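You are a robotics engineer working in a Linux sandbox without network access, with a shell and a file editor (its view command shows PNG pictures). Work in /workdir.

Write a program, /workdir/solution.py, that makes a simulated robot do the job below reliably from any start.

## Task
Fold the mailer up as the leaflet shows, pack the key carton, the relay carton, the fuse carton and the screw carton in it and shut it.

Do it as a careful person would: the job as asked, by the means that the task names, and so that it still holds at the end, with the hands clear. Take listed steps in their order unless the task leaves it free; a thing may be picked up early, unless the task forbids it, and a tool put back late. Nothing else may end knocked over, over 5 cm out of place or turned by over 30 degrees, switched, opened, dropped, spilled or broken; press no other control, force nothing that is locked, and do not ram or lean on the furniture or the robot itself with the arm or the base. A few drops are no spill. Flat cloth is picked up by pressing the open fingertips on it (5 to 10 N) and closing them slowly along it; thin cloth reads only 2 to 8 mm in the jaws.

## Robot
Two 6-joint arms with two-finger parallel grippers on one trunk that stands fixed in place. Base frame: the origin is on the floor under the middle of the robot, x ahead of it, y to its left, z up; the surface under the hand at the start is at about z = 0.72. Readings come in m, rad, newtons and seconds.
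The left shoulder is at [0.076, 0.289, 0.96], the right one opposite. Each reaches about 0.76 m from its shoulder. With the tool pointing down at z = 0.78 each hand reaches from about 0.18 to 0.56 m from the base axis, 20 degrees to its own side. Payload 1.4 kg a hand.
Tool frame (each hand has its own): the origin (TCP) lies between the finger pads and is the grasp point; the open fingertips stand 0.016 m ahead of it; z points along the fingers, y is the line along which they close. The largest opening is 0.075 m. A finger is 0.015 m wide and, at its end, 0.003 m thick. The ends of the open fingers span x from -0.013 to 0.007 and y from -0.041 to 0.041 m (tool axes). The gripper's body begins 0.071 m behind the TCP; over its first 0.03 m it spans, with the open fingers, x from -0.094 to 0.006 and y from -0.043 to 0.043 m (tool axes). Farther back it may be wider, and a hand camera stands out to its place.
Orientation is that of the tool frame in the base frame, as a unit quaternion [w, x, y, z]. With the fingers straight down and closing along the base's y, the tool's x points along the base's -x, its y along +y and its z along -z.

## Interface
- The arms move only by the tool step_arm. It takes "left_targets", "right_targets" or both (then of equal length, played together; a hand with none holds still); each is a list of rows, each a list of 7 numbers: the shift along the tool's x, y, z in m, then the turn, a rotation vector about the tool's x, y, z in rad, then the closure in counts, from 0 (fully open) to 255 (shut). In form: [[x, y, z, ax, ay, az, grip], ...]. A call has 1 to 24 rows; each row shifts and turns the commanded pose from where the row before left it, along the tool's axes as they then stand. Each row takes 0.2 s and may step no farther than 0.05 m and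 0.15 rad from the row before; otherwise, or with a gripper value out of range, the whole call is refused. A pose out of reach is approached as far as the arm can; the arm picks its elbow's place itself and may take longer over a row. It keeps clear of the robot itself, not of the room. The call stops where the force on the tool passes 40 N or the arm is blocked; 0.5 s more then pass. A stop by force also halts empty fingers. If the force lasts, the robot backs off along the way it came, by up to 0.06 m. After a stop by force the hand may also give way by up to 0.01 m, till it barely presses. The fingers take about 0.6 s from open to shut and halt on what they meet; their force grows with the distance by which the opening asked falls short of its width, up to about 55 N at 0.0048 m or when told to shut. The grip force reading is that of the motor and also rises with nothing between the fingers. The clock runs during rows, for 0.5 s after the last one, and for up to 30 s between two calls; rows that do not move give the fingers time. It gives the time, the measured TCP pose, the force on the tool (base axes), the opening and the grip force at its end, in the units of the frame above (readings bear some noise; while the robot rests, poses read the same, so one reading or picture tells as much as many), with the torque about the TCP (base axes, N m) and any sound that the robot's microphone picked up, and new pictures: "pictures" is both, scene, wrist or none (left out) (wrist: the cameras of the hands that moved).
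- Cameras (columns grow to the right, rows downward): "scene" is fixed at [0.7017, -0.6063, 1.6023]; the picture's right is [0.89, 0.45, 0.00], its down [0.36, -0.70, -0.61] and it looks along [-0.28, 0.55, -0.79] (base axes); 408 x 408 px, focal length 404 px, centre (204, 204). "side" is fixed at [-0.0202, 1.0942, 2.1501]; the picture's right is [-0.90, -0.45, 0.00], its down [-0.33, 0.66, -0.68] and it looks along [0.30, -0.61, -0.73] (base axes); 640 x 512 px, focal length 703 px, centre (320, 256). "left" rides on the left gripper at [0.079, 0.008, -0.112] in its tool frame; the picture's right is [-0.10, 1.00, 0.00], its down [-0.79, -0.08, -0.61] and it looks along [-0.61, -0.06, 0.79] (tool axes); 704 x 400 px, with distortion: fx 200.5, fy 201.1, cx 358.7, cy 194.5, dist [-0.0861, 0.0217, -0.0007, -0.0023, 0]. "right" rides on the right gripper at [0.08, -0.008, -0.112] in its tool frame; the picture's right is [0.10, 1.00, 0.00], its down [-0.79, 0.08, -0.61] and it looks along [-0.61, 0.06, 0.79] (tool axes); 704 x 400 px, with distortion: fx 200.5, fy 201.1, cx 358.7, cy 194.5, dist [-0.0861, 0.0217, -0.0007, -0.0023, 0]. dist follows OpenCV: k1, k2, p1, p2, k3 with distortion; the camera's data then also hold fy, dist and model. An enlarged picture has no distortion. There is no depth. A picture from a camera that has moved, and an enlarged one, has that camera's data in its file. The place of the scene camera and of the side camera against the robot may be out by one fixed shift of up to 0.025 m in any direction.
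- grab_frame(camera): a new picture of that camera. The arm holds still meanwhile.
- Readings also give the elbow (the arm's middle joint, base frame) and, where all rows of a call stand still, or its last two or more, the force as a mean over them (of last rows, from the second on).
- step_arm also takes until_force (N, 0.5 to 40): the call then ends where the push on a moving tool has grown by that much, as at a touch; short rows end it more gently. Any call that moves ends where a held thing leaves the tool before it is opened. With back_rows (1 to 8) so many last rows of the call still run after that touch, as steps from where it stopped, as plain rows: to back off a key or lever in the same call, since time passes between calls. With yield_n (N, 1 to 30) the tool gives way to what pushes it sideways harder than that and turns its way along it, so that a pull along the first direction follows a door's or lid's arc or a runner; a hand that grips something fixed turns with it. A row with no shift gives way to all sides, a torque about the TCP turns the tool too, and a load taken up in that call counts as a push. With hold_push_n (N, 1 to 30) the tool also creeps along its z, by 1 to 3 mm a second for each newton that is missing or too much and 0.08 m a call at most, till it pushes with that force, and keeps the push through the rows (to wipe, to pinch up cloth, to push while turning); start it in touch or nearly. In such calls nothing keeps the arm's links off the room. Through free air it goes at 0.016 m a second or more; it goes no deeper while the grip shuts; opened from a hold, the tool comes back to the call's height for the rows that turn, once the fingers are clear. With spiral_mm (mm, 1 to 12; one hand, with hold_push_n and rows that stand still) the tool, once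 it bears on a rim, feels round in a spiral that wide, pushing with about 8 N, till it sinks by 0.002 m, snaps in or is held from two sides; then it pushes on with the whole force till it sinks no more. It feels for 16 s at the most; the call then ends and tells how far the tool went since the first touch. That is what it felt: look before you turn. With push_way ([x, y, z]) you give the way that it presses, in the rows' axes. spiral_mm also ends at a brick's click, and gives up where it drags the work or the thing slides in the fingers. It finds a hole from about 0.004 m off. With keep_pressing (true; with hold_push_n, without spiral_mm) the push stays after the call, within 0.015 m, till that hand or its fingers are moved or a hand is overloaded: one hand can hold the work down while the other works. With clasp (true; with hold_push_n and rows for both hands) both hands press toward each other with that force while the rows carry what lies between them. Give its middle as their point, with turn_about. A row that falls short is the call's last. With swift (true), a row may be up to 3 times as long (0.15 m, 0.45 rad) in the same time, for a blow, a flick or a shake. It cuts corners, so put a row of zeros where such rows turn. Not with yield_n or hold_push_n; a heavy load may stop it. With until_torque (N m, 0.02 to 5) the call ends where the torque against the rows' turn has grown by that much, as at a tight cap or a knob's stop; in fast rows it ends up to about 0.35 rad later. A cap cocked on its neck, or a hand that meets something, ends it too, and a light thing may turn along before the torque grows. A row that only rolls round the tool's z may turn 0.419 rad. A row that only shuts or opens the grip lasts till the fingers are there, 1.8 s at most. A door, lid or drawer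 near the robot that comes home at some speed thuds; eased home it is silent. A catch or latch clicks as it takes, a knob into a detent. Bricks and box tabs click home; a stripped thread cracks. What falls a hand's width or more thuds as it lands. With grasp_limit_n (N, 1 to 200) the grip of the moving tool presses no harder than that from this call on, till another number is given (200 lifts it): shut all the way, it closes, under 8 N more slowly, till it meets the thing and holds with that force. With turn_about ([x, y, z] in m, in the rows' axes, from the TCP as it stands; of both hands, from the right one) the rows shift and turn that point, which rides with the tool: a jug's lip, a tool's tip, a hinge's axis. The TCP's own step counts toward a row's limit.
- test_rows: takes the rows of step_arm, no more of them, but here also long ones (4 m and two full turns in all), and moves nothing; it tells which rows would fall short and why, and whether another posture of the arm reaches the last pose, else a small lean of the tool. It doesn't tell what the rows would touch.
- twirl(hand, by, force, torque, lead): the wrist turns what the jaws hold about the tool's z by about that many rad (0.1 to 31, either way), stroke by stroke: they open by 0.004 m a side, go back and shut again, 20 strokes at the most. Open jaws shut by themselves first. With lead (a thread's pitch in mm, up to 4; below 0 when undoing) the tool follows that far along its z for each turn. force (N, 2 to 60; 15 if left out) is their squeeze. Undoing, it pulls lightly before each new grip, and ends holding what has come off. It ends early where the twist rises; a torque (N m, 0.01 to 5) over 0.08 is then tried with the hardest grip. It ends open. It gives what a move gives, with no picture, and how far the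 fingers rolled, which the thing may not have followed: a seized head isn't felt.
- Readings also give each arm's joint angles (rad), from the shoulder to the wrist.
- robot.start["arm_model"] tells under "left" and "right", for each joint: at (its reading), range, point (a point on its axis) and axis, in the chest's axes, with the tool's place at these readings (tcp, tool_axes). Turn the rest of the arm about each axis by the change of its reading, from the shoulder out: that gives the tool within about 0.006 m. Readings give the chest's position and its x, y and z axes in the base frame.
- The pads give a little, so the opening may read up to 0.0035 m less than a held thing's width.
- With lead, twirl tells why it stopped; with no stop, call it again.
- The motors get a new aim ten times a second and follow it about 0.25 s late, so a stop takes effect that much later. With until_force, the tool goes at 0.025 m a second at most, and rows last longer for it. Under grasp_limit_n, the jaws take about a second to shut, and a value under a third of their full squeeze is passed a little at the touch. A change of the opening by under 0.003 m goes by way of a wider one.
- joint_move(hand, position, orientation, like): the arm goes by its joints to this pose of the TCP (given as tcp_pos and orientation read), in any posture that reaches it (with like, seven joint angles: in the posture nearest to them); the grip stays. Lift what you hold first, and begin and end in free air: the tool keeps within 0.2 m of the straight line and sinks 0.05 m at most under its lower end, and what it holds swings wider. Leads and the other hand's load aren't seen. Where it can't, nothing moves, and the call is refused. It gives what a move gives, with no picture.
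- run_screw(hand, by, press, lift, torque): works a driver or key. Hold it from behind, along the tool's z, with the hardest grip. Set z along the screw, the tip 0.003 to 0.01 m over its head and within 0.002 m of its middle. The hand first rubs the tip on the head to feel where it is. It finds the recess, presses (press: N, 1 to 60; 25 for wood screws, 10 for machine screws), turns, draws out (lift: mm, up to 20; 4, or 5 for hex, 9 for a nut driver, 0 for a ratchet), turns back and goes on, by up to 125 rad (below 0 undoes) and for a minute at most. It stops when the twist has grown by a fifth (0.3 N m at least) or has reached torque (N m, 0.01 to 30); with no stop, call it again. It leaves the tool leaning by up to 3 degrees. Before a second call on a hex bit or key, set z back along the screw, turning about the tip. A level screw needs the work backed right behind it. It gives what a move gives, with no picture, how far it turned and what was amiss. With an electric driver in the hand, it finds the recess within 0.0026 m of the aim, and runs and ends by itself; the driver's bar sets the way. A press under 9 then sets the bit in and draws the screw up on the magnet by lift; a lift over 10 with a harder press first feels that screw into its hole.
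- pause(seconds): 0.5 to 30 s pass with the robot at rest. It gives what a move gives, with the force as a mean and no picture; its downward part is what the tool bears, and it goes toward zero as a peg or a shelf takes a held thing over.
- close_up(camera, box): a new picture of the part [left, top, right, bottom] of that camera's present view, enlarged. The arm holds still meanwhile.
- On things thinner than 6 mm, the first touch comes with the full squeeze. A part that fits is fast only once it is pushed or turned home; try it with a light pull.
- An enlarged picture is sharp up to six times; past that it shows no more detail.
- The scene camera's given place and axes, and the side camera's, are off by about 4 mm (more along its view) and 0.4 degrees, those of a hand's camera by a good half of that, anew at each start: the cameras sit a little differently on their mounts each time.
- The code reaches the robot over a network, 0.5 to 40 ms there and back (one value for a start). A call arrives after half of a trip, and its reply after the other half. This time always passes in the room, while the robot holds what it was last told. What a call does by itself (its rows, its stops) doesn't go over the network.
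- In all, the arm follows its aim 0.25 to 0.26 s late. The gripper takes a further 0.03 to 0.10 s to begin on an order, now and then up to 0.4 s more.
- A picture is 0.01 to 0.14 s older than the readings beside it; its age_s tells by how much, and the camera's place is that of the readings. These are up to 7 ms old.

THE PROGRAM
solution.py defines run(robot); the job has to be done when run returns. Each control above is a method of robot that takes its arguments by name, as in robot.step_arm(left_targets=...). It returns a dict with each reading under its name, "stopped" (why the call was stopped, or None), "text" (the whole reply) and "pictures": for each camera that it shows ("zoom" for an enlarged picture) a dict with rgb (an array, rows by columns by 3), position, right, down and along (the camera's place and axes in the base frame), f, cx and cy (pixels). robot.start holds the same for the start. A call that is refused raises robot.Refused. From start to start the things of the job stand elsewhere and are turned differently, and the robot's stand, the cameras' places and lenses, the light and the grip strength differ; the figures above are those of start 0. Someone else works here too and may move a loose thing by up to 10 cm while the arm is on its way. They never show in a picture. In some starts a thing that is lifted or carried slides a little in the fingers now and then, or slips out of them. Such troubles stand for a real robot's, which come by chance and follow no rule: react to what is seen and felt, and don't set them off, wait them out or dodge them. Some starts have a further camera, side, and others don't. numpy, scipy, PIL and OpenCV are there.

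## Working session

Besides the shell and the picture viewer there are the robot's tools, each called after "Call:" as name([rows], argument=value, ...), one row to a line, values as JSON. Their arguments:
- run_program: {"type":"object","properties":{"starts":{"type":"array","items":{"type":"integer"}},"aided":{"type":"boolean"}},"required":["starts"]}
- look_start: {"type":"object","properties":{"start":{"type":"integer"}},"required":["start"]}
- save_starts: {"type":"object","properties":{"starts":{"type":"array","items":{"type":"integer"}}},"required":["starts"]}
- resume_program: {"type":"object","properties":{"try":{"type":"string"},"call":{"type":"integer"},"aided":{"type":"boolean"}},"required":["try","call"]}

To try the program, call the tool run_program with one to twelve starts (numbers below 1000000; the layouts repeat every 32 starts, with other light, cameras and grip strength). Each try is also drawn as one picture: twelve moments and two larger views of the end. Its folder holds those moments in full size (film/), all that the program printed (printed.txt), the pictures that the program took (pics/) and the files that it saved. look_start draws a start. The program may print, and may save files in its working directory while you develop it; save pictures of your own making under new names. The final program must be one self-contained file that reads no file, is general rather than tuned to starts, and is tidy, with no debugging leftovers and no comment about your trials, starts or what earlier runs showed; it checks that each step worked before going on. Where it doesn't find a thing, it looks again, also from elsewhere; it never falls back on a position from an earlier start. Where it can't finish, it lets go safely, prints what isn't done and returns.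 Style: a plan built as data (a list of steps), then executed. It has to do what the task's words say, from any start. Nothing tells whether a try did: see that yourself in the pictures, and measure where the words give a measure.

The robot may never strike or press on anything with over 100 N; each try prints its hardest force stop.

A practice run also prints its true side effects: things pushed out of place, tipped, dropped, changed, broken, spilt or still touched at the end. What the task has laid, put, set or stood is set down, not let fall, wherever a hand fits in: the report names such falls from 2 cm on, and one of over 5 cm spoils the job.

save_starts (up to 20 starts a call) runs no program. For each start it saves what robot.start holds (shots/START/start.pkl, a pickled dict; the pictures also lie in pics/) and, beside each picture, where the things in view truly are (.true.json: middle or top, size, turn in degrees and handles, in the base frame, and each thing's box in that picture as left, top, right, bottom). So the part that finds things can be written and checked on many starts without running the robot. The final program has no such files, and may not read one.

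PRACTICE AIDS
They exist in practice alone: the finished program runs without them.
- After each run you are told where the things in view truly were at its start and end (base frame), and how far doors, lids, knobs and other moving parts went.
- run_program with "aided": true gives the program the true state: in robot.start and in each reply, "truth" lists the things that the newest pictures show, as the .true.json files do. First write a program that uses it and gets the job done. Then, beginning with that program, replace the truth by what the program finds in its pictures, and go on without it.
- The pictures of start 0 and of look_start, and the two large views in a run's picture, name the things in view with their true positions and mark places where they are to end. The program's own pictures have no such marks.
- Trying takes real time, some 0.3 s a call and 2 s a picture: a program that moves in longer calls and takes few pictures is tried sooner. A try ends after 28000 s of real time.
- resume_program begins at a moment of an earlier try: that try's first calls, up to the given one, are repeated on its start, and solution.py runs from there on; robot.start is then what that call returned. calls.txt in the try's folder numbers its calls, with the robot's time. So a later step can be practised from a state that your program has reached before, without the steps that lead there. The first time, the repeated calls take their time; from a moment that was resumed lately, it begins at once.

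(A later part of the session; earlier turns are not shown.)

```bash
cd /workdir; cat src/p6_rig.py src/p7_job.py src/p8a_prepare.py
```

```text
# ---------------------------------------------------------------- moving


class Trouble(Exception):
    """A step cannot be done."""


def to(p=None, R=None, push=(0, 0, 0), opening=None, tip=None, speed=None):
    """A waypoint: where the tool's point `tip` goes, the tool's orientation, its push in N and the opening."""
    return dict(p=p, R=R, push=np.array(push, float), opening=opening, tip=tip, speed=speed)


def as_list(path):
    return path if isinstance(path, list) else [path]


def rows_between(A, B, opening):
    v = untwist(inv(A) @ B)
    n = int(max(np.linalg.norm(v[:3]) / 49, np.linalg.norm(v[3:]) / .148)) + 1
    grip = int(round(255 * (1 - opening / OPEN)))
    return [[*map(float, Rotation.from_rotvec(-v[3:] * i / n).apply(v[:3] / n / 1e3)), *map(float, v[3:] / n), grip] for i in range(n)]


class Rig:
    """The robot: both arms, moved along waypoints, and its cameras."""

    def __init__(self, robot):
        self.robot = robot
        self.arms = {h: Arm(robot.start, h) for h in HANDS}
        self.clicks, self.stopped = 0, False

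    def call(self, control, **arguments):
        reply = getattr(self.robot, control)(**arguments)
        if 'left_tcp_pos' in reply:
            for arm in self.arms.values():
                arm.read(reply)
            self.clicks += reply['text'].partition('heard:')[2].count('click')
        return reply

    def views(self, reply):
        return [View(picture, self.arms.get(name)) for name, picture in reply['pictures'].items()]

    def look(self, *cameras):
        return [self.views(self.call('grab_frame', camera=c))[0] for c in cameras]

    def rows(self, arm, path, place, speed, spin):
        rows = []
        for point in path:
            arm.tip = arm.tip if point['tip'] is None else np.array(point['tip'], float)
            arm.opening = arm.opening if point['opening'] is None else point['opening']
            A, push = arm.aim @ frame(arm.tip), place[:3, :3] @ point['push']
            B = frame(A[:3, 3] if point['p'] is None else apply(place, point['p']),
                      A[:3, :3] if point['R'] is None else place[:3, :3] @ point['R'])
            for A, B in arm.legs(A, B):
                v = untwist(inv(A) @ B)
                n = int(max(np.linalg.norm(v[:3]) / (point['speed'] or speed), np.linalg.norm(v[3:]) / spin,
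                            np.linalg.norm(push - arm.push) / 4) * .999) + 1
                for t in np.arange(1, n + 1) / n:
                    arm.aim = blend(A, B, t) @ frame(-arm.tip)
                    command = arm.command(arm.aim, arm.push + (push - arm.push) * t)
                    rows += rows_between(arm.sent, command, arm.opening)
                    arm.sent = command
                arm.push = push
        return rows

    def move(self, place, paths, speed=35, spin=.13, wait=1, **options):
        """Play waypoints, given per hand in the frame `place`; speed and spin are per row."""
        rows = {h: self.rows(self.arms[h], as_list(p), place, speed, spin) for h, p in paths.items()}
        n = max(map(len, rows.values())) + wait
        for r in rows.values():
            r += [[0] * 6 + r[-1][6:]] * (n - len(r))
        for i in range(0, n, 24):
            self.stopped = True
            reply = self.call('step_arm', **{h + '_targets': r[i:i + 24] for h, r in rows.items()}, **options)
            if reply['stopped'] or 'out of reach' in reply['text']:
                raise Trouble(reply['stopped'] or 'a pose was out of reach')
            self.stopped = False

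    def draw_back(self):
        """Let go and draw both hands back; after a stop, give the arms a known command again."""
        stopped, reply = self.stopped, self.call('pause', seconds=.5)
        for arm in self.arms.values():
            if stopped:
                arm.restart(reply)
            arm.bias = np.zeros(6)
        self.move(np.eye(4), {h: to(opening=min(a.gap + 20, OPEN) * (a.gap > 1)) for h, a in self.arms.items()}, wait=2, grasp_limit_n=200)
        self.move(np.eye(4), {h: to(apply(a.aim, a.tip - (0, 0, 30)) + (0, 0, 45)) for h, a in self.arms.items()}, speed=12)
        for hand, arm in self.arms.items() if stopped else ():
            arm.sent = arm.command(arm.aim, arm.push)
            x, y, z, w = Rotation.from_matrix(arm.sent[:3, :3]).as_quat()
            self.call('joint_move', hand=hand, position=list(map(float, arm.sent[:3, 3] / 1e3)), orientation=list(map(float, (w, x, y, z))))


# ---------------------------------------------------------------- the job
# Side 1 is the right, side -1 the left. Waypoints are written for the right hand and mirrored for the left.

RIGHT, LEFT = 1, -1
ROOM = flat_frame(0, 0, -90)
REST = to((200, -30, 120), stance(30, 5, 100), opening=0, tip=TIP)


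def hand_of(side):
    return HANDS[side > 0]


def mirror(point, side):
    across, fingers = np.diag([side, 1., 1]), np.diag([1., side, 1])
    return point | {key: change(point[key]) for key, change in (
        ('p', across.dot), ('push', across.dot), ('tip', fingers.dot), ('R', lambda R: across @ R @ fingers)) if point[key] is not None}


def on(panel, point, angles):
    """A point of the flat blank, and its panel's axes, with the creases at these angles."""
    T = panel_frames(angles)[panel]
    return apply(T, point), T[:3, :3]


class Job(Rig):
    """The robot with what it knows of the mailer, the cartons and the bench."""

    def __init__(self, robot):
        super().__init__(robot)
        self.place, self.angles = None, dict.fromkeys(NAMES[1:], 0.)
        self.cartons, self.bench, self.route, self.held = {}, None, None, None

    def arm(self, side):
        return self.arms[hand_of(side)]

    def tip(self, side):
        """Where this hand's working point is."""
        return apply(inv(self.place) @ self.arm(side).pose(), self.arm(side).tip) * (side, 1, 1)

    def aim(self, side):
        return apply(inv(self.place) @ self.arm(side).aim, self.arm(side).tip) * (side, 1, 1)

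    def go(self, side, own=None, other=None, place=None, **options):
        paths = {hand_of(s): [mirror(point, s) for point in as_list(path)] for s, path in ((side, own), (-side, other)) if path}
        self.move(self.place if place is None else place, paths, **options)

    def steer(self, side, path, **options):
        """Go point by point, leaning against what holds the hand back."""
        for point in path:
            self.go(side, point, wait=0, **options)
            self.arm(side).steer()

    def relax(self, side):
        self.arm(side).bias = np.zeros(6)

    def grip(self, side, force):
        push = self.place[:3, :3].T @ self.arm(side).push * (side, 1, 1)
        self.go(side, to(opening=0, push=push), grasp_limit_n=force)
        return self.arm(side).gap

    def open(self, side, opening):
        self.go(side, to(opening=opening), wait=2, grasp_limit_n=200)

    def hold(self, side, ready, spot, R):
        """This hand goes along `ready` while the other one presses the mailer down at `spot`."""
        if self.held == (side, spot):
            return self.go(side, ready, wait=2)
        self.release()
        self.go(side, ready, [to((*spot, 110), R, opening=0, tip=TIP), to((*spot, 15), speed=20), to((*spot, 2), push=(0, 0, -2), speed=4),
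                              to(push=(0, 0, -2)), to(push=(0, 0, -20))], wait=2)
        self.held = side, spot

    def release(self):
        if self.held:
            side, self.held = self.held[0], None
            self.go(side, other=[to(), to((*self.aim(-side)[:2], 110), speed=25), REST])

    def rest(self):
        self.release()
        self.go(RIGHT, REST, REST, wait=2)

    def see(self, loose=()):
        """Look with the free hands, and update the mailer's place and the angles of the loose creases."""
        loose, sides = dict(loose), [self.held[0]] if self.held else [LEFT, RIGHT]
        for again in range(3):
            views = self.look(*map(hand_of, sides))
            track = Track(views, self.place, self.angles).fit(loose)
            if track.share < .6:
                track = max(track, Track(views, self.place, self.angles).search().fit(loose), key=lambda t: t.share)
            if track.share > .5 and track.found > 40:
                self.place = track.place
                return self.angles.update({name: track.angles[name] for name in loose})
            self.move(np.eye(4), {hand_of(s): to(apply(self.arm(s).aim, self.arm(s).tip) + (0, -25 * s, 25)) for s in sides}, wait=2)
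        raise Trouble('the mailer is not seen')

    def see_closely(self, side):
        """The place of the flat panels as this hand sees them from where it hovers."""
        view = self.look(hand_of(side))[0]
        flat = [name for name in NAMES if all(abs(a) < 5 for crease, a in self.angles.items() if carried_by(name, crease))]
        T, _, found = fit_flat(view, self.place, flat)
        shift = untwist(inv(self.place) @ view.pose @ T)
        if found < 50 or np.abs(shift[:3]).max() > 15 or np.abs(shift[3:]).max() > .06:
            raise Trouble('the mailer is not where it was')
        return view.pose @ T

    def expect(self, name, low, high):
        if not low <= self.angles[name] <= high:
            raise Trouble(f'the {name} panel stands at {self.angles[name]:.0f} degrees')


# ---------------------------------------------------------------- steps: getting ready

STATION = (395, -70)
PACKING = (385, 0)
CALIBRATION = (((150, -20, 130), (0, 0, 180)), ((160, 50, 100), (25, 110, 210)),
               ((140, -30, 70), (10, 135, 135)), ((150, 10, 70), (30, 180, 100)))
LOOKOUTS = (((330, 360, 160), (0, 0, 135)), ((430, 400, 180), (0, 0, 180)), ((300, 470, 170), (10, 90, 160)), ((400, 290, 170), (0, 0, 170)))


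def blank_sights(views, place):
    fits = [(view, *fit_flat(view, find_blank([view], place)[0])) for view in views if view.arm]
    return [fit[:3] for fit in fits if fit[3] > 100]


def calibrated(job, sights):
    if len({view.arm for view, _, _ in sights}) == 2:
        job.place, error = calibrate(job.arms, sights, job.place)
        for arm in job.arms.values():
            arm.aim = arm.pose()
        return error < 2


def survey(job):
    """Find the blank, calibrate both arms on it, then map the bench and the cartons."""
    views = job.look('scene', *HANDS)
    job.place = find_blank(views)[0]
    sights, views = blank_sights(views, job.place), views[1:]
    calibrated(job, sights)
    near = flat_frame(np.clip(job.place[0, 3], 350, 400), np.clip(job.place[1, 3], -120, 0), -90)
    for place, (p, lean) in [(near, pose) for pose in CALIBRATION] + [(ROOM, pose) for pose in LOOKOUTS[:2]]:
        point = to(p, leaning(*lean), opening=OPEN, tip=TIP)
        job.go(RIGHT, point, point, place, wait=2)
        views += job.look(*HANDS)
        sights += blank_sights(views[-2:], job.place)
    if len(sights) < 8 or not calibrated(job, sights):
        raise Trouble('the blank was not seen well enough')
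    for view in views:
        view.pose = view.arm.chain(view.q + view.arm.error(view.q))[0] @ view.arm.mount
    for name in CARTONS:
        job.cartons[name] = locate(job, name, views)
    job.bench = Bench(views, footprint(job.place) + [rectangle(T, *CARTONS[name][:2]) for name, T in job.cartons.items()])


def locate(job, name, views=()):
    """Find a carton anywhere in these views, or else from further lookouts."""
    for p, lean in (*LOOKOUTS, (None, None)):
        sights = [sight_carton(view, name, view.pose[:3, 3] + 100 * view.pose[:3, 2], 300) for view in views]
        score, T = max(sights, key=lambda sight: sight[0], default=(0, None))
        if score > SURE:
            return T
        if p:
            point = to(p, leaning(*lean), opening=OPEN, tip=TIP)
            job.go(RIGHT, point, point, ROOM, wait=2)
            views = job.look(*HANDS)
    raise Trouble(f'the {name} carton is not seen')


def between(A, B, t):
    return flat_frame(*(A[:2, 3] + t * (B[:2, 3] - A[:2, 3])), yaw_of(A) + t * wrap(yaw_of(B) - yaw_of(A)))


def distance(A, B):
    """How far the mailer's rim moves from one place to the other."""
    return np.linalg.norm(A[:2, 3] - B[:2, 3]) + 200 * abs(np.radians(wrap(yaw_of(A) - yaw_of(B))))


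def plan_route(job):
    """Choose where the blank is to lie, and a way there on which it meets nothing that has to stay."""
    def conflict(place):
        return (job.bench.stamp(footprint(place), 15) & job.bench.taken).sum()

    def route(shift):
        n = int(distance(job.place, goal) / 7) + 2
        return [frame((*(shift * sin(180 * t)), 0)) @ between(job.place, goal, t) for t in np.linspace(0, 1, n)]
    edge = job.bench.edge
    x = max(STATION[0], edge + 138) if edge < 277 else np.clip(STATION[0], edge + 78, edge + 108)
    goal = min((flat_frame(x, y, -90) for y in range(STATION[1], -171, -10)), key=lambda T: conflict(T) - T[1, 3] / 20)
    shifts = np.mgrid[-60:61:30, -90:31:30].reshape(2, -1).T
    job.route = route(min(shifts, key=lambda shift: max(map(conflict, route(shift)[::5])) + np.hypot(*shift) / 20))


def working_area(job):
    """The part of the bench that the blank and the hands sweep."""
    areas = [outline for place in job.route[::3] + job.route[-1:] for outline in footprint(place)]
    for place in job.route[-1], flat_frame(*STATION, -90):
        areas += [rectangle(place @ frame((0, 45, 0)), 520, 370), rectangle(place @ frame((0, -10, 0)), 650, 60)]
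    return job.bench.stamp(areas + [rectangle(flat_frame(*PACKING, -90) @ frame((0, 60, 0)), 440, 80)], 30)


NOOKS = {1: (162, -68, -45), 2: (162, 68, 45), 3: (116, 128.5, 15), 4: (97, 241, 35)}
CAGES = [((a, side), (b, -side)) for side in (RIGHT, LEFT) for a, b in ((1, 2), (2, 1), (1, 4), (4, 1), (1, 3), (3, 1), (3, 3))]


def nook_point(place, nook, out=0):
    (x, y, way), side = NOOKS[nook[0]], nook[1]
    return apply(place, (side * (x + out * cos(way)), y + out * sin(way), 0))


def poking(side, p):
    """A comfortable orientation for a fingertip at p on the bench."""
    way = p[:2] - (60, -300 * side)
    return leaning(np.clip((np.hypot(*way) - 410) / 5, 0, 30), np.degrees(np.arctan2(way[1], way[0])), side * np.interp(p[0], (220, 330), (100, 60)))


def reachable(arm, T, room=.12):
    corners = apply(T, [(86, 0, -117), (-94, 43, -70), (-94, -43, -70), (6, 43, -70), (6, -43, -70)])
    return corners[0, 0] > 197 and corners[:, 0].min() > 172 and arm.reach(T) > room


def cage_reach(job, cage, route):
    """For how many places of the route the two hands can keep their fingertips in these nooks."""
    for i in range(0, len(route) + 2, 3):
        right, left = (nook_point(route[min(i, len(route) - 1)], nook, 15 * (i == 0)) for nook in cage)
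        if left[1] - right[1] < 130 or not all(
                p[0] > job.bench.edge + 10 and reachable(job.arm(side), frame(p, poking(side, p)) @ frame(-TIP))
                for side, p in ((RIGHT, right), (LEFT, left))):
            return max(i - 2, 0)
    return len(route)


def slide_along(job, cage, route):
    def paths(points):
        return {hand_of(side): points(side, nook, mate) for side, nook, mate in zip((RIGHT, LEFT), cage, cage[::-1])}

    def at(side, nook, place, out=0, z=0, **more):
        p = nook_point(place, nook, out)
        return to(p + (0, 0, z), poking(side, p), opening=0, tip=TIP, **more)

    def sliding(side, nook, mate):
        return [at(side, nook, B, push=1.5 * unit(nook_point(B, mate) - nook_point(B, nook)) + (0, 0, -2)
                   + unit(nook_point(B, nook) - nook_point(A, nook))) for A, B in zip(route[:1] + route, route + route[-1:])]
    job.move(np.eye(4), paths(lambda side, nook, _: at(side, nook, route[0], 15, 100)), wait=2)
    job.see()
    if distance(job.place, route[0]) > 25:
        return
    route[0] = job.place
    job.move(np.eye(4), paths(lambda side, nook, _: [
        at(side, nook, route[0], 15, 14, speed=22), at(side, nook, route[0], 15, push=(0, 0, -2), speed=4),
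        at(side, nook, route[0], 15, push=(0, 0, -2)), at(side, nook, route[0], 3, push=(0, 0, -2), speed=4)]))
    job.move(np.eye(4), paths(sliding), wait=2)
    job.move(np.eye(4), paths(lambda side, nook, _: [at(side, nook, route[-1], 4), at(side, nook, route[-1], 8, 12, speed=6),
                                                     at(side, nook, route[-1], 8, 110)]), wait=2)
    job.place = route[-1]
    job.see()


def slide(job):
    """Cage the flat blank between two fingertips, set in opposite nooks of its outline, and slide it."""
    for _ in range(8):
        if distance(job.place, job.route[-1]) < 16:
            return job.rest()
        ahead = job.route[min(int(np.argmin([distance(job.place, T) for T in job.route])) + 6, len(job.route) - 1):]
        route = [between(job.place, ahead[0], t) for t in np.linspace(0, 1, int(distance(job.place, ahead[0]) / 7) + 2)] + ahead[1:]
        count, cage = max(((cage_reach(job, cage, route), cage) for cage in CAGES), key=lambda choice: choice[0])
        if count < 2:
            break
        slide_along(job, cage, route[:count])
    raise Trouble('the blank is not at the working place')
```

```bash
cd /workdir; cat src/p8b_cartons.py src/p8c_fold.py
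```

```text
# ---------------------------------------------------------------- steps: the cartons

SURE = .5
GRASP_HEIGHT = 4
BERTHS = {'key': (0, 36, 16), 'relay': (-54, -10, 0), 'fuse': (1, -10, 0), 'screw': (54, -10, 0)}
UPRIGHT = [frame((0, 0, GRASP_HEIGHT), leaning(0, 0, fin)) @ frame(-TIP) for fin in (0, 180)]
LEANING = [frame((0, 0, GRASP_HEIGHT + tilt / 10), leaning(tilt, fin + back, fin)) @ frame(-TIP)
           for tilt in (12, 24, 34) for fin in (0, 180, 90, 270) for back in (0, 180)]


def raised(T, z):
    """The tool's pose T drawn back along the fingers till it is z higher."""
    return T @ frame((0, 0, z / T[2, 2]))


def tool_to(T, **more):
    return to(apply(T, TIP), T[:3, :3], tip=TIP, **more)


def grasp_width(name, grasp):
    return np.abs(grasp[:2, 1]) @ CARTONS[name][:2]


def side_of(T):
    return LEFT if T[1, 3] > 0 else RIGHT


def can_grasp(job, side, name, T, grasp):
    return grasp_width(name, grasp) < 55 and all(reachable(job.arm(side), raised(T @ grasp, z)) for z in (0, 80))


def grasps_for(job, side, name, T, grasps):
    """The grasps by which this hand can take a carton at T, the handiest first."""
    return sorted((G for G in grasps if can_grasp(job, side, name, T, G)), key=lambda G: 10 * G[2, 2] - job.arm(side).reach(T @ G))


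def see_carton(job, side, name, T, span=130):
    score, T = sight_carton(job.look(hand_of(side))[0], name, T[:3, 3], span, T[2, 3])
    return T if score > SURE else None


def aligned(T, like):
    return T if abs(wrap(yaw_of(T) - yaw_of(like))) < 90 else T @ flat_frame(0, 0, 180, 0)


def pick(job, side, name, grasp):
    """Hover, look again, and take the carton if it still lies there. Tells whether it did."""
    hand, arm, T, width = hand_of(side), job.arm(side), job.cartons[name], grasp_width(name, grasp)
    job.move(np.eye(4), {hand: [tool_to(raised(T @ grasp, 80), opening=OPEN), tool_to(raised(T @ grasp, 60))]}, wait=2)
    seen = see_carton(job, side, name, T)
    job.cartons[name] = locate(job, name) if seen is None else aligned(seen, T)
    if seen is None or distance(job.cartons[name], T) > 45:
        return False
    goal = job.cartons[name] @ grasp
    job.move(np.eye(4), {hand: [tool_to(raised(goal, 30), speed=15, opening=min(width + 30, OPEN)), tool_to(goal, speed=7)]}, wait=2)
    if arm.pose()[2, 3] < goal[2, 3] + 6:
        job.move(np.eye(4), {hand: to(opening=0)}, wait=2, grasp_limit_n=20)
        if abs(arm.gap - width + 1.5) < 4:
            return True
    raise Trouble(f'the {name} carton was missed')


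def transfer(job, side, name, grasp, goal, height, aside=(0, 0, 0)):
    """Carry the held carton to `goal` at this height, coming in from `aside`; set it down and let go."""
    hand, arm, width, over = hand_of(side), job.arm(side), grasp_width(name, grasp), raised(goal @ grasp, height)
    job.move(np.eye(4), {hand: [tool_to(raised(arm.aim, height), speed=15), tool_to(frame(aside) @ over), tool_to(over)]}, speed=25, wait=2)
    if arm.gap < width - 6:
        raise Trouble(f'the {name} carton slipped out')
    expected = arm.pose() @ inv(grasp)
    seen = see_carton(job, side, name, expected, 30)
    if seen is not None:
        shift = inv(expected) @ aligned(seen, expected)
        goal = goal @ frame((-shift[0, 3] * abs(grasp[1, 1]), -shift[1, 3] * abs(grasp[0, 1]), 0))
    job.cartons[name] = goal
    job.move(np.eye(4), {hand: [tool_to(raised(goal @ grasp, 15), speed=12), tool_to(goal @ grasp, speed=4)]}, wait=2)
    job.move(np.eye(4), {hand: to(opening=width + 11)}, wait=2, grasp_limit_n=200)
    job.move(np.eye(4), {hand: tool_to(raised(arm.aim, max(height, 70)), speed=15)}, wait=2)


def parking_places(job, side, name):
    """Free places beside the working area, nearest first."""
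    bench, (length, width, _) = job.bench, CARTONS[name]
    others = bench.stamp([rectangle(T, *CARTONS[n][:2]) for n, T in job.cartons.items() if n != name], 25)
    blocked = cv2.dilate(bench.taken.astype(np.uint8), np.ones((11, 15))) | others | working_area(job) | (bench.points[..., 0] < bench.edge + 20)
    free = cv2.dilate(blocked.astype(np.uint8), np.ones((length // bench.CELL | 1, width // bench.CELL | 1))) == 0
    spots = bench.points[::2, ::2][(free & (bench.points[..., 1] * side < 0))[::2, ::2]]
    return [flat_frame(*p, 0) for p in spots[np.argsort(np.linalg.norm(spots - job.cartons[name][:2, 3], axis=1))][:150]]


def park(job, name):
    """Move a carton to where it is out of the way and easy to take."""
    for _ in range(4):
        T = job.cartons[name]
        side = side_of(T)
        grasps = grasps_for(job, side, name, T, UPRIGHT + LEANING)[:4]
        spots = (spot for spot in parking_places(job, side, name) if can_grasp(job, side, name, spot, UPRIGHT[0]))
        choices = ((G, goal) for spot in spots for G in grasps for goal in (spot, spot @ flat_frame(0, 0, 180, 0))
                   if can_grasp(job, side, name, goal, G))
        grasp, goal = next(choices, (None, None))
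        if grasp is None:
            raise Trouble(f'the {name} carton cannot be moved aside')
        if pick(job, side, name, grasp):
            transfer(job, side, name, grasp, goal, 32)
            seen = see_carton(job, side, name, goal)
            job.cartons[name] = locate(job, name) if seen is None else seen
            return
    raise Trouble(f'the {name} carton keeps moving')


def clear(job, name):
    """Move a carton aside if it lies where the blank or the hands will go."""
    for _ in range(3):
        if not (job.bench.stamp([rectangle(job.cartons[name], *CARTONS[name][:2])]) & cv2.erode(working_area(job).astype(np.uint8), np.ones((5, 5)))).any():
            return
        park(job, name)
    raise Trouble(f'the {name} carton is still in the way')


def packed(job, name):
    corners = rectangle(inv(job.place) @ job.cartons[name], *CARTONS[name][:2])
    return (np.abs(corners[:, :2]) < (90, 62)).all()


def pack(job, name):
    """Take a carton from the bench and lay it in its berth."""
    x, y, tilt = BERTHS[name]
    for _ in range(4):
        if packed(job, name):
            return
        side = side_of(job.cartons[name])
        grasps = grasps_for(job, side, name, job.cartons[name], UPRIGHT)
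        if not grasps:
            park(job, name)
        elif pick(job, side, name, grasps[0]):
            fins = 180 if x + 10 * side > 0 else 0
            berth = job.place @ frame((x, y, CARD + tilt / 5), stance(0, tilt, fins) @ grasps[0][:3, :3].T)
            transfer(job, side, name, grasps[0], berth, 85, job.place[:3, 0] * (230 * side - x))
            seen = see_carton(job, side, name, job.place @ frame((x, y, CARD)))
            job.go(side, [to((210, -30, 110)), REST])
            job.cartons[name] = locate(job, name) if seen is None else seen
    raise Trouble(f'the {name} carton is not in the mailer')


# ---------------------------------------------------------------- steps: folding the box
# Card springs back to about half of its bend, so each panel is bent well beyond square.

WALLS = {'front': (55, 115), 'back': (55, 115)}


def ears_of(wall, low=-70, high=30):
    return {f'{hand} {wall} ear': (low, high) for hand in HANDS}


def pinch_up(job, spot, outward, R, tip_x, pivot, roll, press, grip, dip=1.6):
    """Lift a flat panel's edge: one fingertip stands at `spot`, the other catches the edge, and the hand rolls."""
    def rolled(angle):
        return turn((-sin(outward), cos(outward), 0), angle) @ R
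    way = np.array([cos(outward), sin(outward), 0])
    p, push, finger = np.array([*spot, 2]) - 1.5 * way, (0, 0, -press) - 6 * way, -np.sign(R[:, 1] @ way)
    job.go(RIGHT, to(p + (0, 0, 33), rolled(dip), opening=OPEN, tip=(tip_x, 39 * finger, 16)), wait=2)
    place = job.see_closely(RIGHT)
    job.go(RIGHT, [to(p + (0, 0, 7), speed=10), to(p + (0, 0, .5), push=(0, 0, -1), speed=3), to(push=(0, 0, -5)),
                   to(p, push=(0, 0, -12)), to(push=push)], place=place, wait=2)
    job.go(RIGHT, to(push=push, opening=0), place=place, grasp_limit_n=grip)
    job.go(RIGHT, [to(p, rolled(dip - 4.1), push, tip=(tip_x, pivot * finger, 16))], place=place, spin=.008)
    job.go(RIGHT, to(p, rolled(roll), push), place=place, spin=.12, wait=0)
    caught = job.arm(RIGHT).gap > 50
    job.go(RIGHT, to(p + (0, 0, 1), push=(0, 0, -10), opening=OPEN), place=place, wait=3, grasp_limit_n=200)
    job.go(RIGHT, [to(p + (0, 0, 18) + 3 * way, speed=12), to(p + (0, 0, 58), R)], place=place)
    if not caught:
        raise Trouble('the edge slipped from the fingers')


def bend_home(job, pressing):
    """Press a wall down till the fingertip is low enough."""
    for _ in range(6):
        job.go(RIGHT, pressing, speed=4, wait=4)
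        if job.tip(RIGHT)[2] < 24:
            break
        pressing = pressing[-1:]
    job.relax(RIGHT)


def fold_front(job):
    def arc(angle, force=3.5, inward=0, way=None):
        way = angle if way is None else way
        y, z = (2 - 63 * cos(angle), 63 * sin(angle) - 12) if angle <= 90 else (
            -54 * cos(angle) - 2 * sin(angle), 1.4 + 54 * sin(angle) - 2 * cos(angle))
        return to((60, y - 61.5, z), push=(0, force * sin(way) + inward * cos(angle), force * cos(way) - inward * sin(angle)))
    if job.angles['front'] < 9:
        job.release()
        job.go(RIGHT, to((40, -50, 100), stance(0, 0, 180), tip=TIP, opening=OPEN))
        overhangs = job.place[0, 3] - 122 < job.bench.edge
        pinch_up(job, (40, -50), -90, stance(0, 0, 180), tip_x=1, pivot=35, roll=-35, press=20, grip=11, dip=6 if overhangs else 1.6)
    job.hold(RIGHT, [to((60, -134, 60), stance(0, 12, 180), tip=(1, 37.5, 16), opening=OPEN), to((60, -134, 40))], (65, 25), leaning(32, 165, 90))
    job.go(RIGHT, to((60, -130, 4), speed=8))
    job.go(RIGHT, [arc(15, 0, 5), arc(25, 3, 4), arc(35, 3, 3), arc(45, 3.5, 2), arc(55), arc(65)], speed=5)
    job.steer(RIGHT, [arc(80, 4), arc(92, 4.2), arc(105, 4.5), arc(116, 5), arc(126, 5), arc(134, 5.5, 0, 136)], speed=8)
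    bend_home(job, [arc(146, 14, 0, 160), arc(155, 27, 0, 170)])
    job.go(RIGHT, [arc(angle, 0) for angle in (158, 140, 120, 100, 85)] + [to((60, -85, 49)), to((60, -90, 110))], speed=12)
    job.rest()
    job.see({'front': (0, 130)} | ears_of('front'))
    job.expect('front', 72, 108)


def start_back(job):
    """Lift the edge of a wing, get a finger under it, and raise the lid and the back wall with it."""
    def hand(lean, heading, swing):
        return turn((1, 0, 0), swing) @ turn((0, 0, 1), heading) @ stance(lean)

    def under(angle, force):
        p, axes = on('back', (97, 190, -2), {'back': angle})
        return to(p, hand(55 + angle / 10, min(0, angle / 5 - 20), .55 * angle), axes[:, 2] * force)
    if job.angles['back'] < 20:
        job.release()
        job.go(RIGHT, to((120, 120, 110), leaning(25, 90, 90), opening=OPEN))
        pinch_up(job, (76, 197), 0, leaning(30, 90, 90), tip_x=6, pivot=36.5, roll=-26, press=18, grip=10)
        job.hold(RIGHT, to((165, 190, 50), hand(55, -20, 0), tip=(1, -39, 16), opening=OPEN), (55, -15), stance(22, 5, 80))
        job.go(RIGHT, [to((165, 190, 30)), to((160, 190, 3), speed=6)], wait=2)
        job.go(RIGHT, to((97, 190, 3), push=(-1, 0, 0), speed=3))
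        job.go(RIGHT, [under(angle, 1.5) for angle in (10, 20, 30, 45, 60, 72)], speed=12)
        job.go(RIGHT, [under(angle, 0) for angle in (60, 45, 35, 25)] + [to(on('back', (190, 190, -8), {'back': 25})[0])], speed=25)
        job.go(RIGHT, [to((230, 120, 110), stance(45, 10, 90), tip=TIP), REST])
        job.rest()
        job.see({'back': (0, 70)} | ears_of('back'))
    job.expect('back', 20, 115)


BACK_SWING = (  # wall angle, x, radius, depth, stance
    (15, 90, 145, 3, 55, 21, 76), (35, 75, 145, 3, 55, 18, 78), (60, 75, 145, 3, 58, 4, 87), (80, 75, 140, 3, 50, -3, 95),
    (95, 75, 130, 4, 38, -3, 102), (110, 72, 105, 5, 30, 0, 105), (122, 70, 80, 5, 30, 0, 105), (133, 65, 56, 5, 30, 0, 105),
    (148, 65, 55, 4, 26, 0, 105), (162, 65, 55, 3, 22, 0, 105))


def fold_back(job):
    def behind(angle, force=0, way=None, out=0):
        (x, radius, depth, *lean), way = lookup(BACK_SWING, angle), angle if way is None else way
        return to(on('back', (x + out, 61.5 + radius, -depth), {'back': angle})[0], stance(*lean),
                  (0, -force * sin(way), force * cos(way)), opening=0, tip=TIP)
    job.hold(RIGHT, [to((225, 170, 80), stance(50, 15, 80)), behind(15, out=85)], (180, -15), stance(28))
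    job.go(RIGHT, [behind(angle, np.interp(angle, (30, 90), (0, 2))) for angle in (15, 35, 50, 65, 80, 95)], speed=15)
    job.steer(RIGHT, [behind(110, 2.2, 112), behind(122, 3, 128), behind(128, 3.7, 136), behind(134, 5, 145)], speed=10)
    bend_home(job, [behind(146, 14, 162), behind(155, 27, 170)])
    job.go(RIGHT, [behind(angle) for angle in (158, 145, 133, 122, 110, 95, 80)] + [to((210, 95, 125), stance(45, 5))], speed=15)
    job.go(RIGHT, REST)
    job.rest()
    job.see({'back': (20, 120)} | ears_of('back'))
    job.expect('back', 70, 105)


EAR_SWING = {  # ear angle, depth, stance
    'back': ((-60, 24, 40, 0, 75), (-45, 19, 40, 0, 75), (-15, 9, 40, 0, 75), (15, 5, 40, 3, 75), (45, 5, 40, 10, 72),
             (75, 5, 40, 20, 60), (105, 4, 40, 30, 50), (135, 3, 38, 37, 42), (170, 3, 30, 42, 28)),
    'front': ((-60, 8, 5, 15, 185), (-45, 6, 5, 15, 185), (-15, 6, 15, 15, 190), (15, 5, 30, 10, 190), (45, 5, 40, 10, 190),
              (75, 5, 45, 10, 190), (105, 5, 45, 8, 190), (135, 6, 40, 0, 185), (170, 4, 30, -10, 180))}


def fold_ear(job, side, wall):
    def behind(angle, force=0, clear=0, **more):
        depth, *lean = lookup(EAR_SWING[wall], angle)
        p, axes = on(f'right {wall} ear', (145, 81.5 * rear, -depth - clear), {wall: 86 - 6 * (angle > 130) * (force > 0), f'right {wall} ear': angle})
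        return to(p, stance(*lean), axes[:, 2] * force, opening=0, tip=TIP, **more)
    rear, name = 1 if wall == 'back' else -1, f'{hand_of(side)} {wall} ear'
    start = behind(-48, 0, 4, speed=6 if rear > 0 else 15)
    if rear > 0:
        ready = [to((215, 110, 70), stance(35, 10, 75), opening=0, tip=TIP), to((170, 135, 30)), to(start['p'] + (8, 12, 0), speed=12)]
    else:
        ready = [to((170, -30, 130), stance(20, 10, 140), opening=0, tip=TIP), to(start['p'] + (0, -4, 75), start['R'])]
    job.hold(side, ready + [start], (180, -15), stance(28))
    job.go(side, [behind(angle, 1.3) for angle in (*range(-35, 146, 20), 160, 174)], speed=8, wait=2)
    job.go(side, [behind(angle) for angle in (150, 125, 105, 85, 65)] + [to((160, 25 * rear, 50), speed=15), REST | dict(speed=25)], speed=12, wait=2)
    job.see(WALLS | {name: (-60, 130)})
    job.expect(name, 72, 115)


def take_front(job, side, x, z, force):
    """Grip the front wall from above."""
    job.release()
    y = -62 - z * cos(job.angles['front'])
    job.go(side, [to((x + 55, -55, 125), stance(0, 0, 145), opening=50, tip=TIP), to((x, y - 3, 95), stance(0, 0, 180)),
                  to((x, y, z), speed=20)], wait=2)
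    job.go(side, to(opening=20), wait=2)
    if job.grip(side, force) < .8:
        raise Trouble('the front wall was missed')


def leave_front(job, side):
    job.go(side, to())
    job.open(side, 34)
    job.go(side, [to((*job.aim(side)[:2], 100), stance(0, 0, 180), speed=25), to((150, -50, 125), stance(10, 0, 135)), REST])


def square_front(job):
    """Grip the front wall and stand it upright."""
    take_front(job, LEFT, 40, 25, 15)
    job.go(LEFT, to((40, -63, 25), stance(0, -4, 180), (0, 0, -1)), wait=4)
    leave_front(job, LEFT)
    job.rest()
    job.see(WALLS)
    job.expect('front', 82, 97)


def square_back(job):
    """Grip a wing, stand the back wall upright by it and straighten the wing."""
    def wing(wall, angle, out=0, **more):
        p, axes = on('right wing', (108, 192, 1.4), {'back': wall, 'right wing': angle})
        R = axes @ turn((1, 0, 0), -90) @ stance(25, 0, 0)
        return to(p - R[:, 2] * out, R, tip=TIP, **more)
    wall = job.angles['back']
    job.hold(RIGHT, to((210, 20, 170), stance(20, 0, 45), opening=OPEN, tip=TIP), *FLOOR_HOLD)
    job.go(RIGHT, [wing(wall, 5, 65), wing(wall, 5, speed=20)], wait=2)
    job.go(RIGHT, wing(wall, 5, opening=20), wait=2)
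    job.grip(RIGHT, 15)
    job.go(RIGHT, wing(88, -20), spin=.06, speed=8, wait=4)
    job.go(RIGHT, wing(88, -2), spin=.06, wait=2)
    job.open(RIGHT, 50)
    job.go(RIGHT, [wing(88, -2, 80, speed=25), to((220, 0, 150), stance(25, 10, 60)), REST], wait=2)
    job.see(WALLS)
    job.expect('back', 82, 97)


FLOOR_HOLD = (65, -32), stance(0, 11, 86)


def on_inner(outer, top, inner, radius, lean, force=0, drag=0, opening=0, depth=0, forward=25, face=0):
    """A waypoint for the outer finger, or the shut fingers, on the outside of the inner side wall."""
    p, axes = on('right inner', (173.2 + radius, -12, -depth), {'right outer': outer, 'right top': top, 'right inner': inner})
    return to(p, stance(lean, forward), axes[:, 2] * force + axes[:, 0] * drag, opening, (1, opening / 2 + face, 16))


def raise_side(job, side):
    """Buckle the side flap up by its edge, get under it, and stand the outer wall up."""
    def edge(angle, force):
        return to((176 + 63 * cos(angle), -12, 2 + 63 * sin(angle)),
                  push=(-force * cos(angle) - 1.5 * sin(angle), 0, 1.5 * cos(angle) - force * sin(angle)))

    def under(angle, radius, force):
        return on_inner(angle, 16, 14, radius, np.interp(angle, (10, 90), (50, 25)), force, -.5, depth=3, forward=np.interp(angle, (0, 60), (15, 25)))
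    job.hold(side, to((252, -12, 70), stance(50, 15), opening=0, tip=TIP), *FLOOR_HOLD)
    job.go(side, [to((250, -12, 15), speed=20), to((248, -12, 2), speed=5), to((240, -12, 2), push=(-2, 0, 0), speed=3),
                  to((239, -12, 2), push=(-4.5, 0, 0))], wait=2)
    job.go(side, [edge(*point) for point in ((8, 4.5), (16, 4.5), (26, 4.5), (36, 4.5), (46, 4), (56, 3), (66, 2))], speed=5)
    job.go(side, [to((216, -12, 50)), to((232, -12, 36)), to((255, -12, 30), speed=15), to((248, -12, 3)), to((214, -12, 3), speed=6)], speed=8)
    job.go(side, [under(0, 36, 1.2), under(15, 33, 1.2), under(30, 30, 1.2)], speed=10)
    job.go(side, [under(45, 28, 1.3), under(60, 26, 1.4), under(75, 24, 1.5), under(91, 22, 2)], speed=12)


def roll_side(job, side):
    """Roll the inner wall over and down with one finger while the other keeps the outer wall up."""
    def down(angle, radius, force=2.5):
        lean = np.interp(angle, (14, 40), (15, 0))
        opening = np.clip((106.5 - on_inner(90, 90, angle, radius, lean)['p'][0]) / cos(lean), 8, OPEN)
        return on_inner(90, 90, angle, radius, lean, force, .5, opening)
    job.steer(side, [on_inner(91, top, 15, 22, lean, force, opening=opening, face=2) for top, lean, opening, force in (
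        (30, 25, 30, 3.5), (45, 24, 60, 4), (60, 22, 70, 4.5), (75, 20, 70, 4.5), (88, 18, 70, 4.5))], speed=5)
    job.steer(side, [down(15, 32, 3.5), down(18, 42, 3), down(25, 50)], speed=6)
    job.steer(side, [down(38, 50), down(50, 50)], speed=8)
    job.relax(side)
    job.go(side, [down(62, 50, 2), down(74, 50, 1)], speed=8)


def seat_side(job, side):
    """Squeeze both walls together, push the inner one down till its tabs click, and press the ridge flat."""
    def ridge(z, force=0, **more):
        return to((97, -2, z), stance(0, 12, 35), (0, 0, -force), opening=0, tip=(3, 0, 16), **more)
    clicks = job.clicks
    job.go(side, to((93, -12, 14), stance(0, 25), (0, 0, -1), tip=TIP), wait=2)
    job.grip(side, 200)
    for _ in range(5):
        job.go(side, to((99, -12, 15)), wait=3)
        if job.arm(side).gap < 11:
            break
    else:
        raise Trouble('the inner wall does not go home')
    job.grip(side, 7)
    for force in (12, 15, 18, 21, 24):
        z = job.tip(side)[2]
        if job.clicks > clicks or z < 10:
            break
        job.go(side, to((99, -12, z - 2), push=(0, 0, -force)), wait=2)
    job.go(side, to((99, -12, job.tip(side)[2] + 1)))
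    job.open(side, 35)
    job.go(side, [to((100, -25, 100), speed=20), to((130, -20, 120))])
    job.release()
    job.go(side, [to((110, -10, 110), stance(0, 15, 45), opening=0, tip=TIP), ridge(90), ridge(72, speed=8), ridge(67, 2, speed=3), ridge(66, 14)], wait=3)
    job.go(side, [ridge(67), ridge(110, speed=20)])
    return job.clicks > clicks


def fold_side(job, side):
    raise_side(job, side)
    roll_side(job, side)
    clicked = seat_side(job, side)
    outer, top, inner = (f'{hand_of(side)} {name}' for name in ('outer', 'top', 'inner'))
    job.angles.update({outer: 90, top: 90, inner: 90})
    job.rest()
    job.see(WALLS | {outer: (30, 100)})
    job.expect(outer, 82, 98)
    if not clicked:
        raise Trouble('the tabs did not click')


def carry(job, spot):
    """Draw the mailer by its front wall to this spot, square to the robot."""
    goal = flat_frame(max(spot[0], job.bench.edge + 80), spot[1], -90)
    for _ in range(3):
        if distance(job.place, goal) < 35:
            return
        side = LEFT if job.place[1, 3] > -130 else RIGHT
        take_front(job, side, 68, 34, 200)
        job.go(side, to((68, -62, 36)))
        job.place = goal
        job.go(side, [to((68, -62, 36), stance(0, 0, 180)), to((68, -62, 33))], speed=12, spin=.05, wait=2)
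        leave_front(job, side)
        job.rest()
        job.see(WALLS)
    raise Trouble('the mailer is not at the working place')
```

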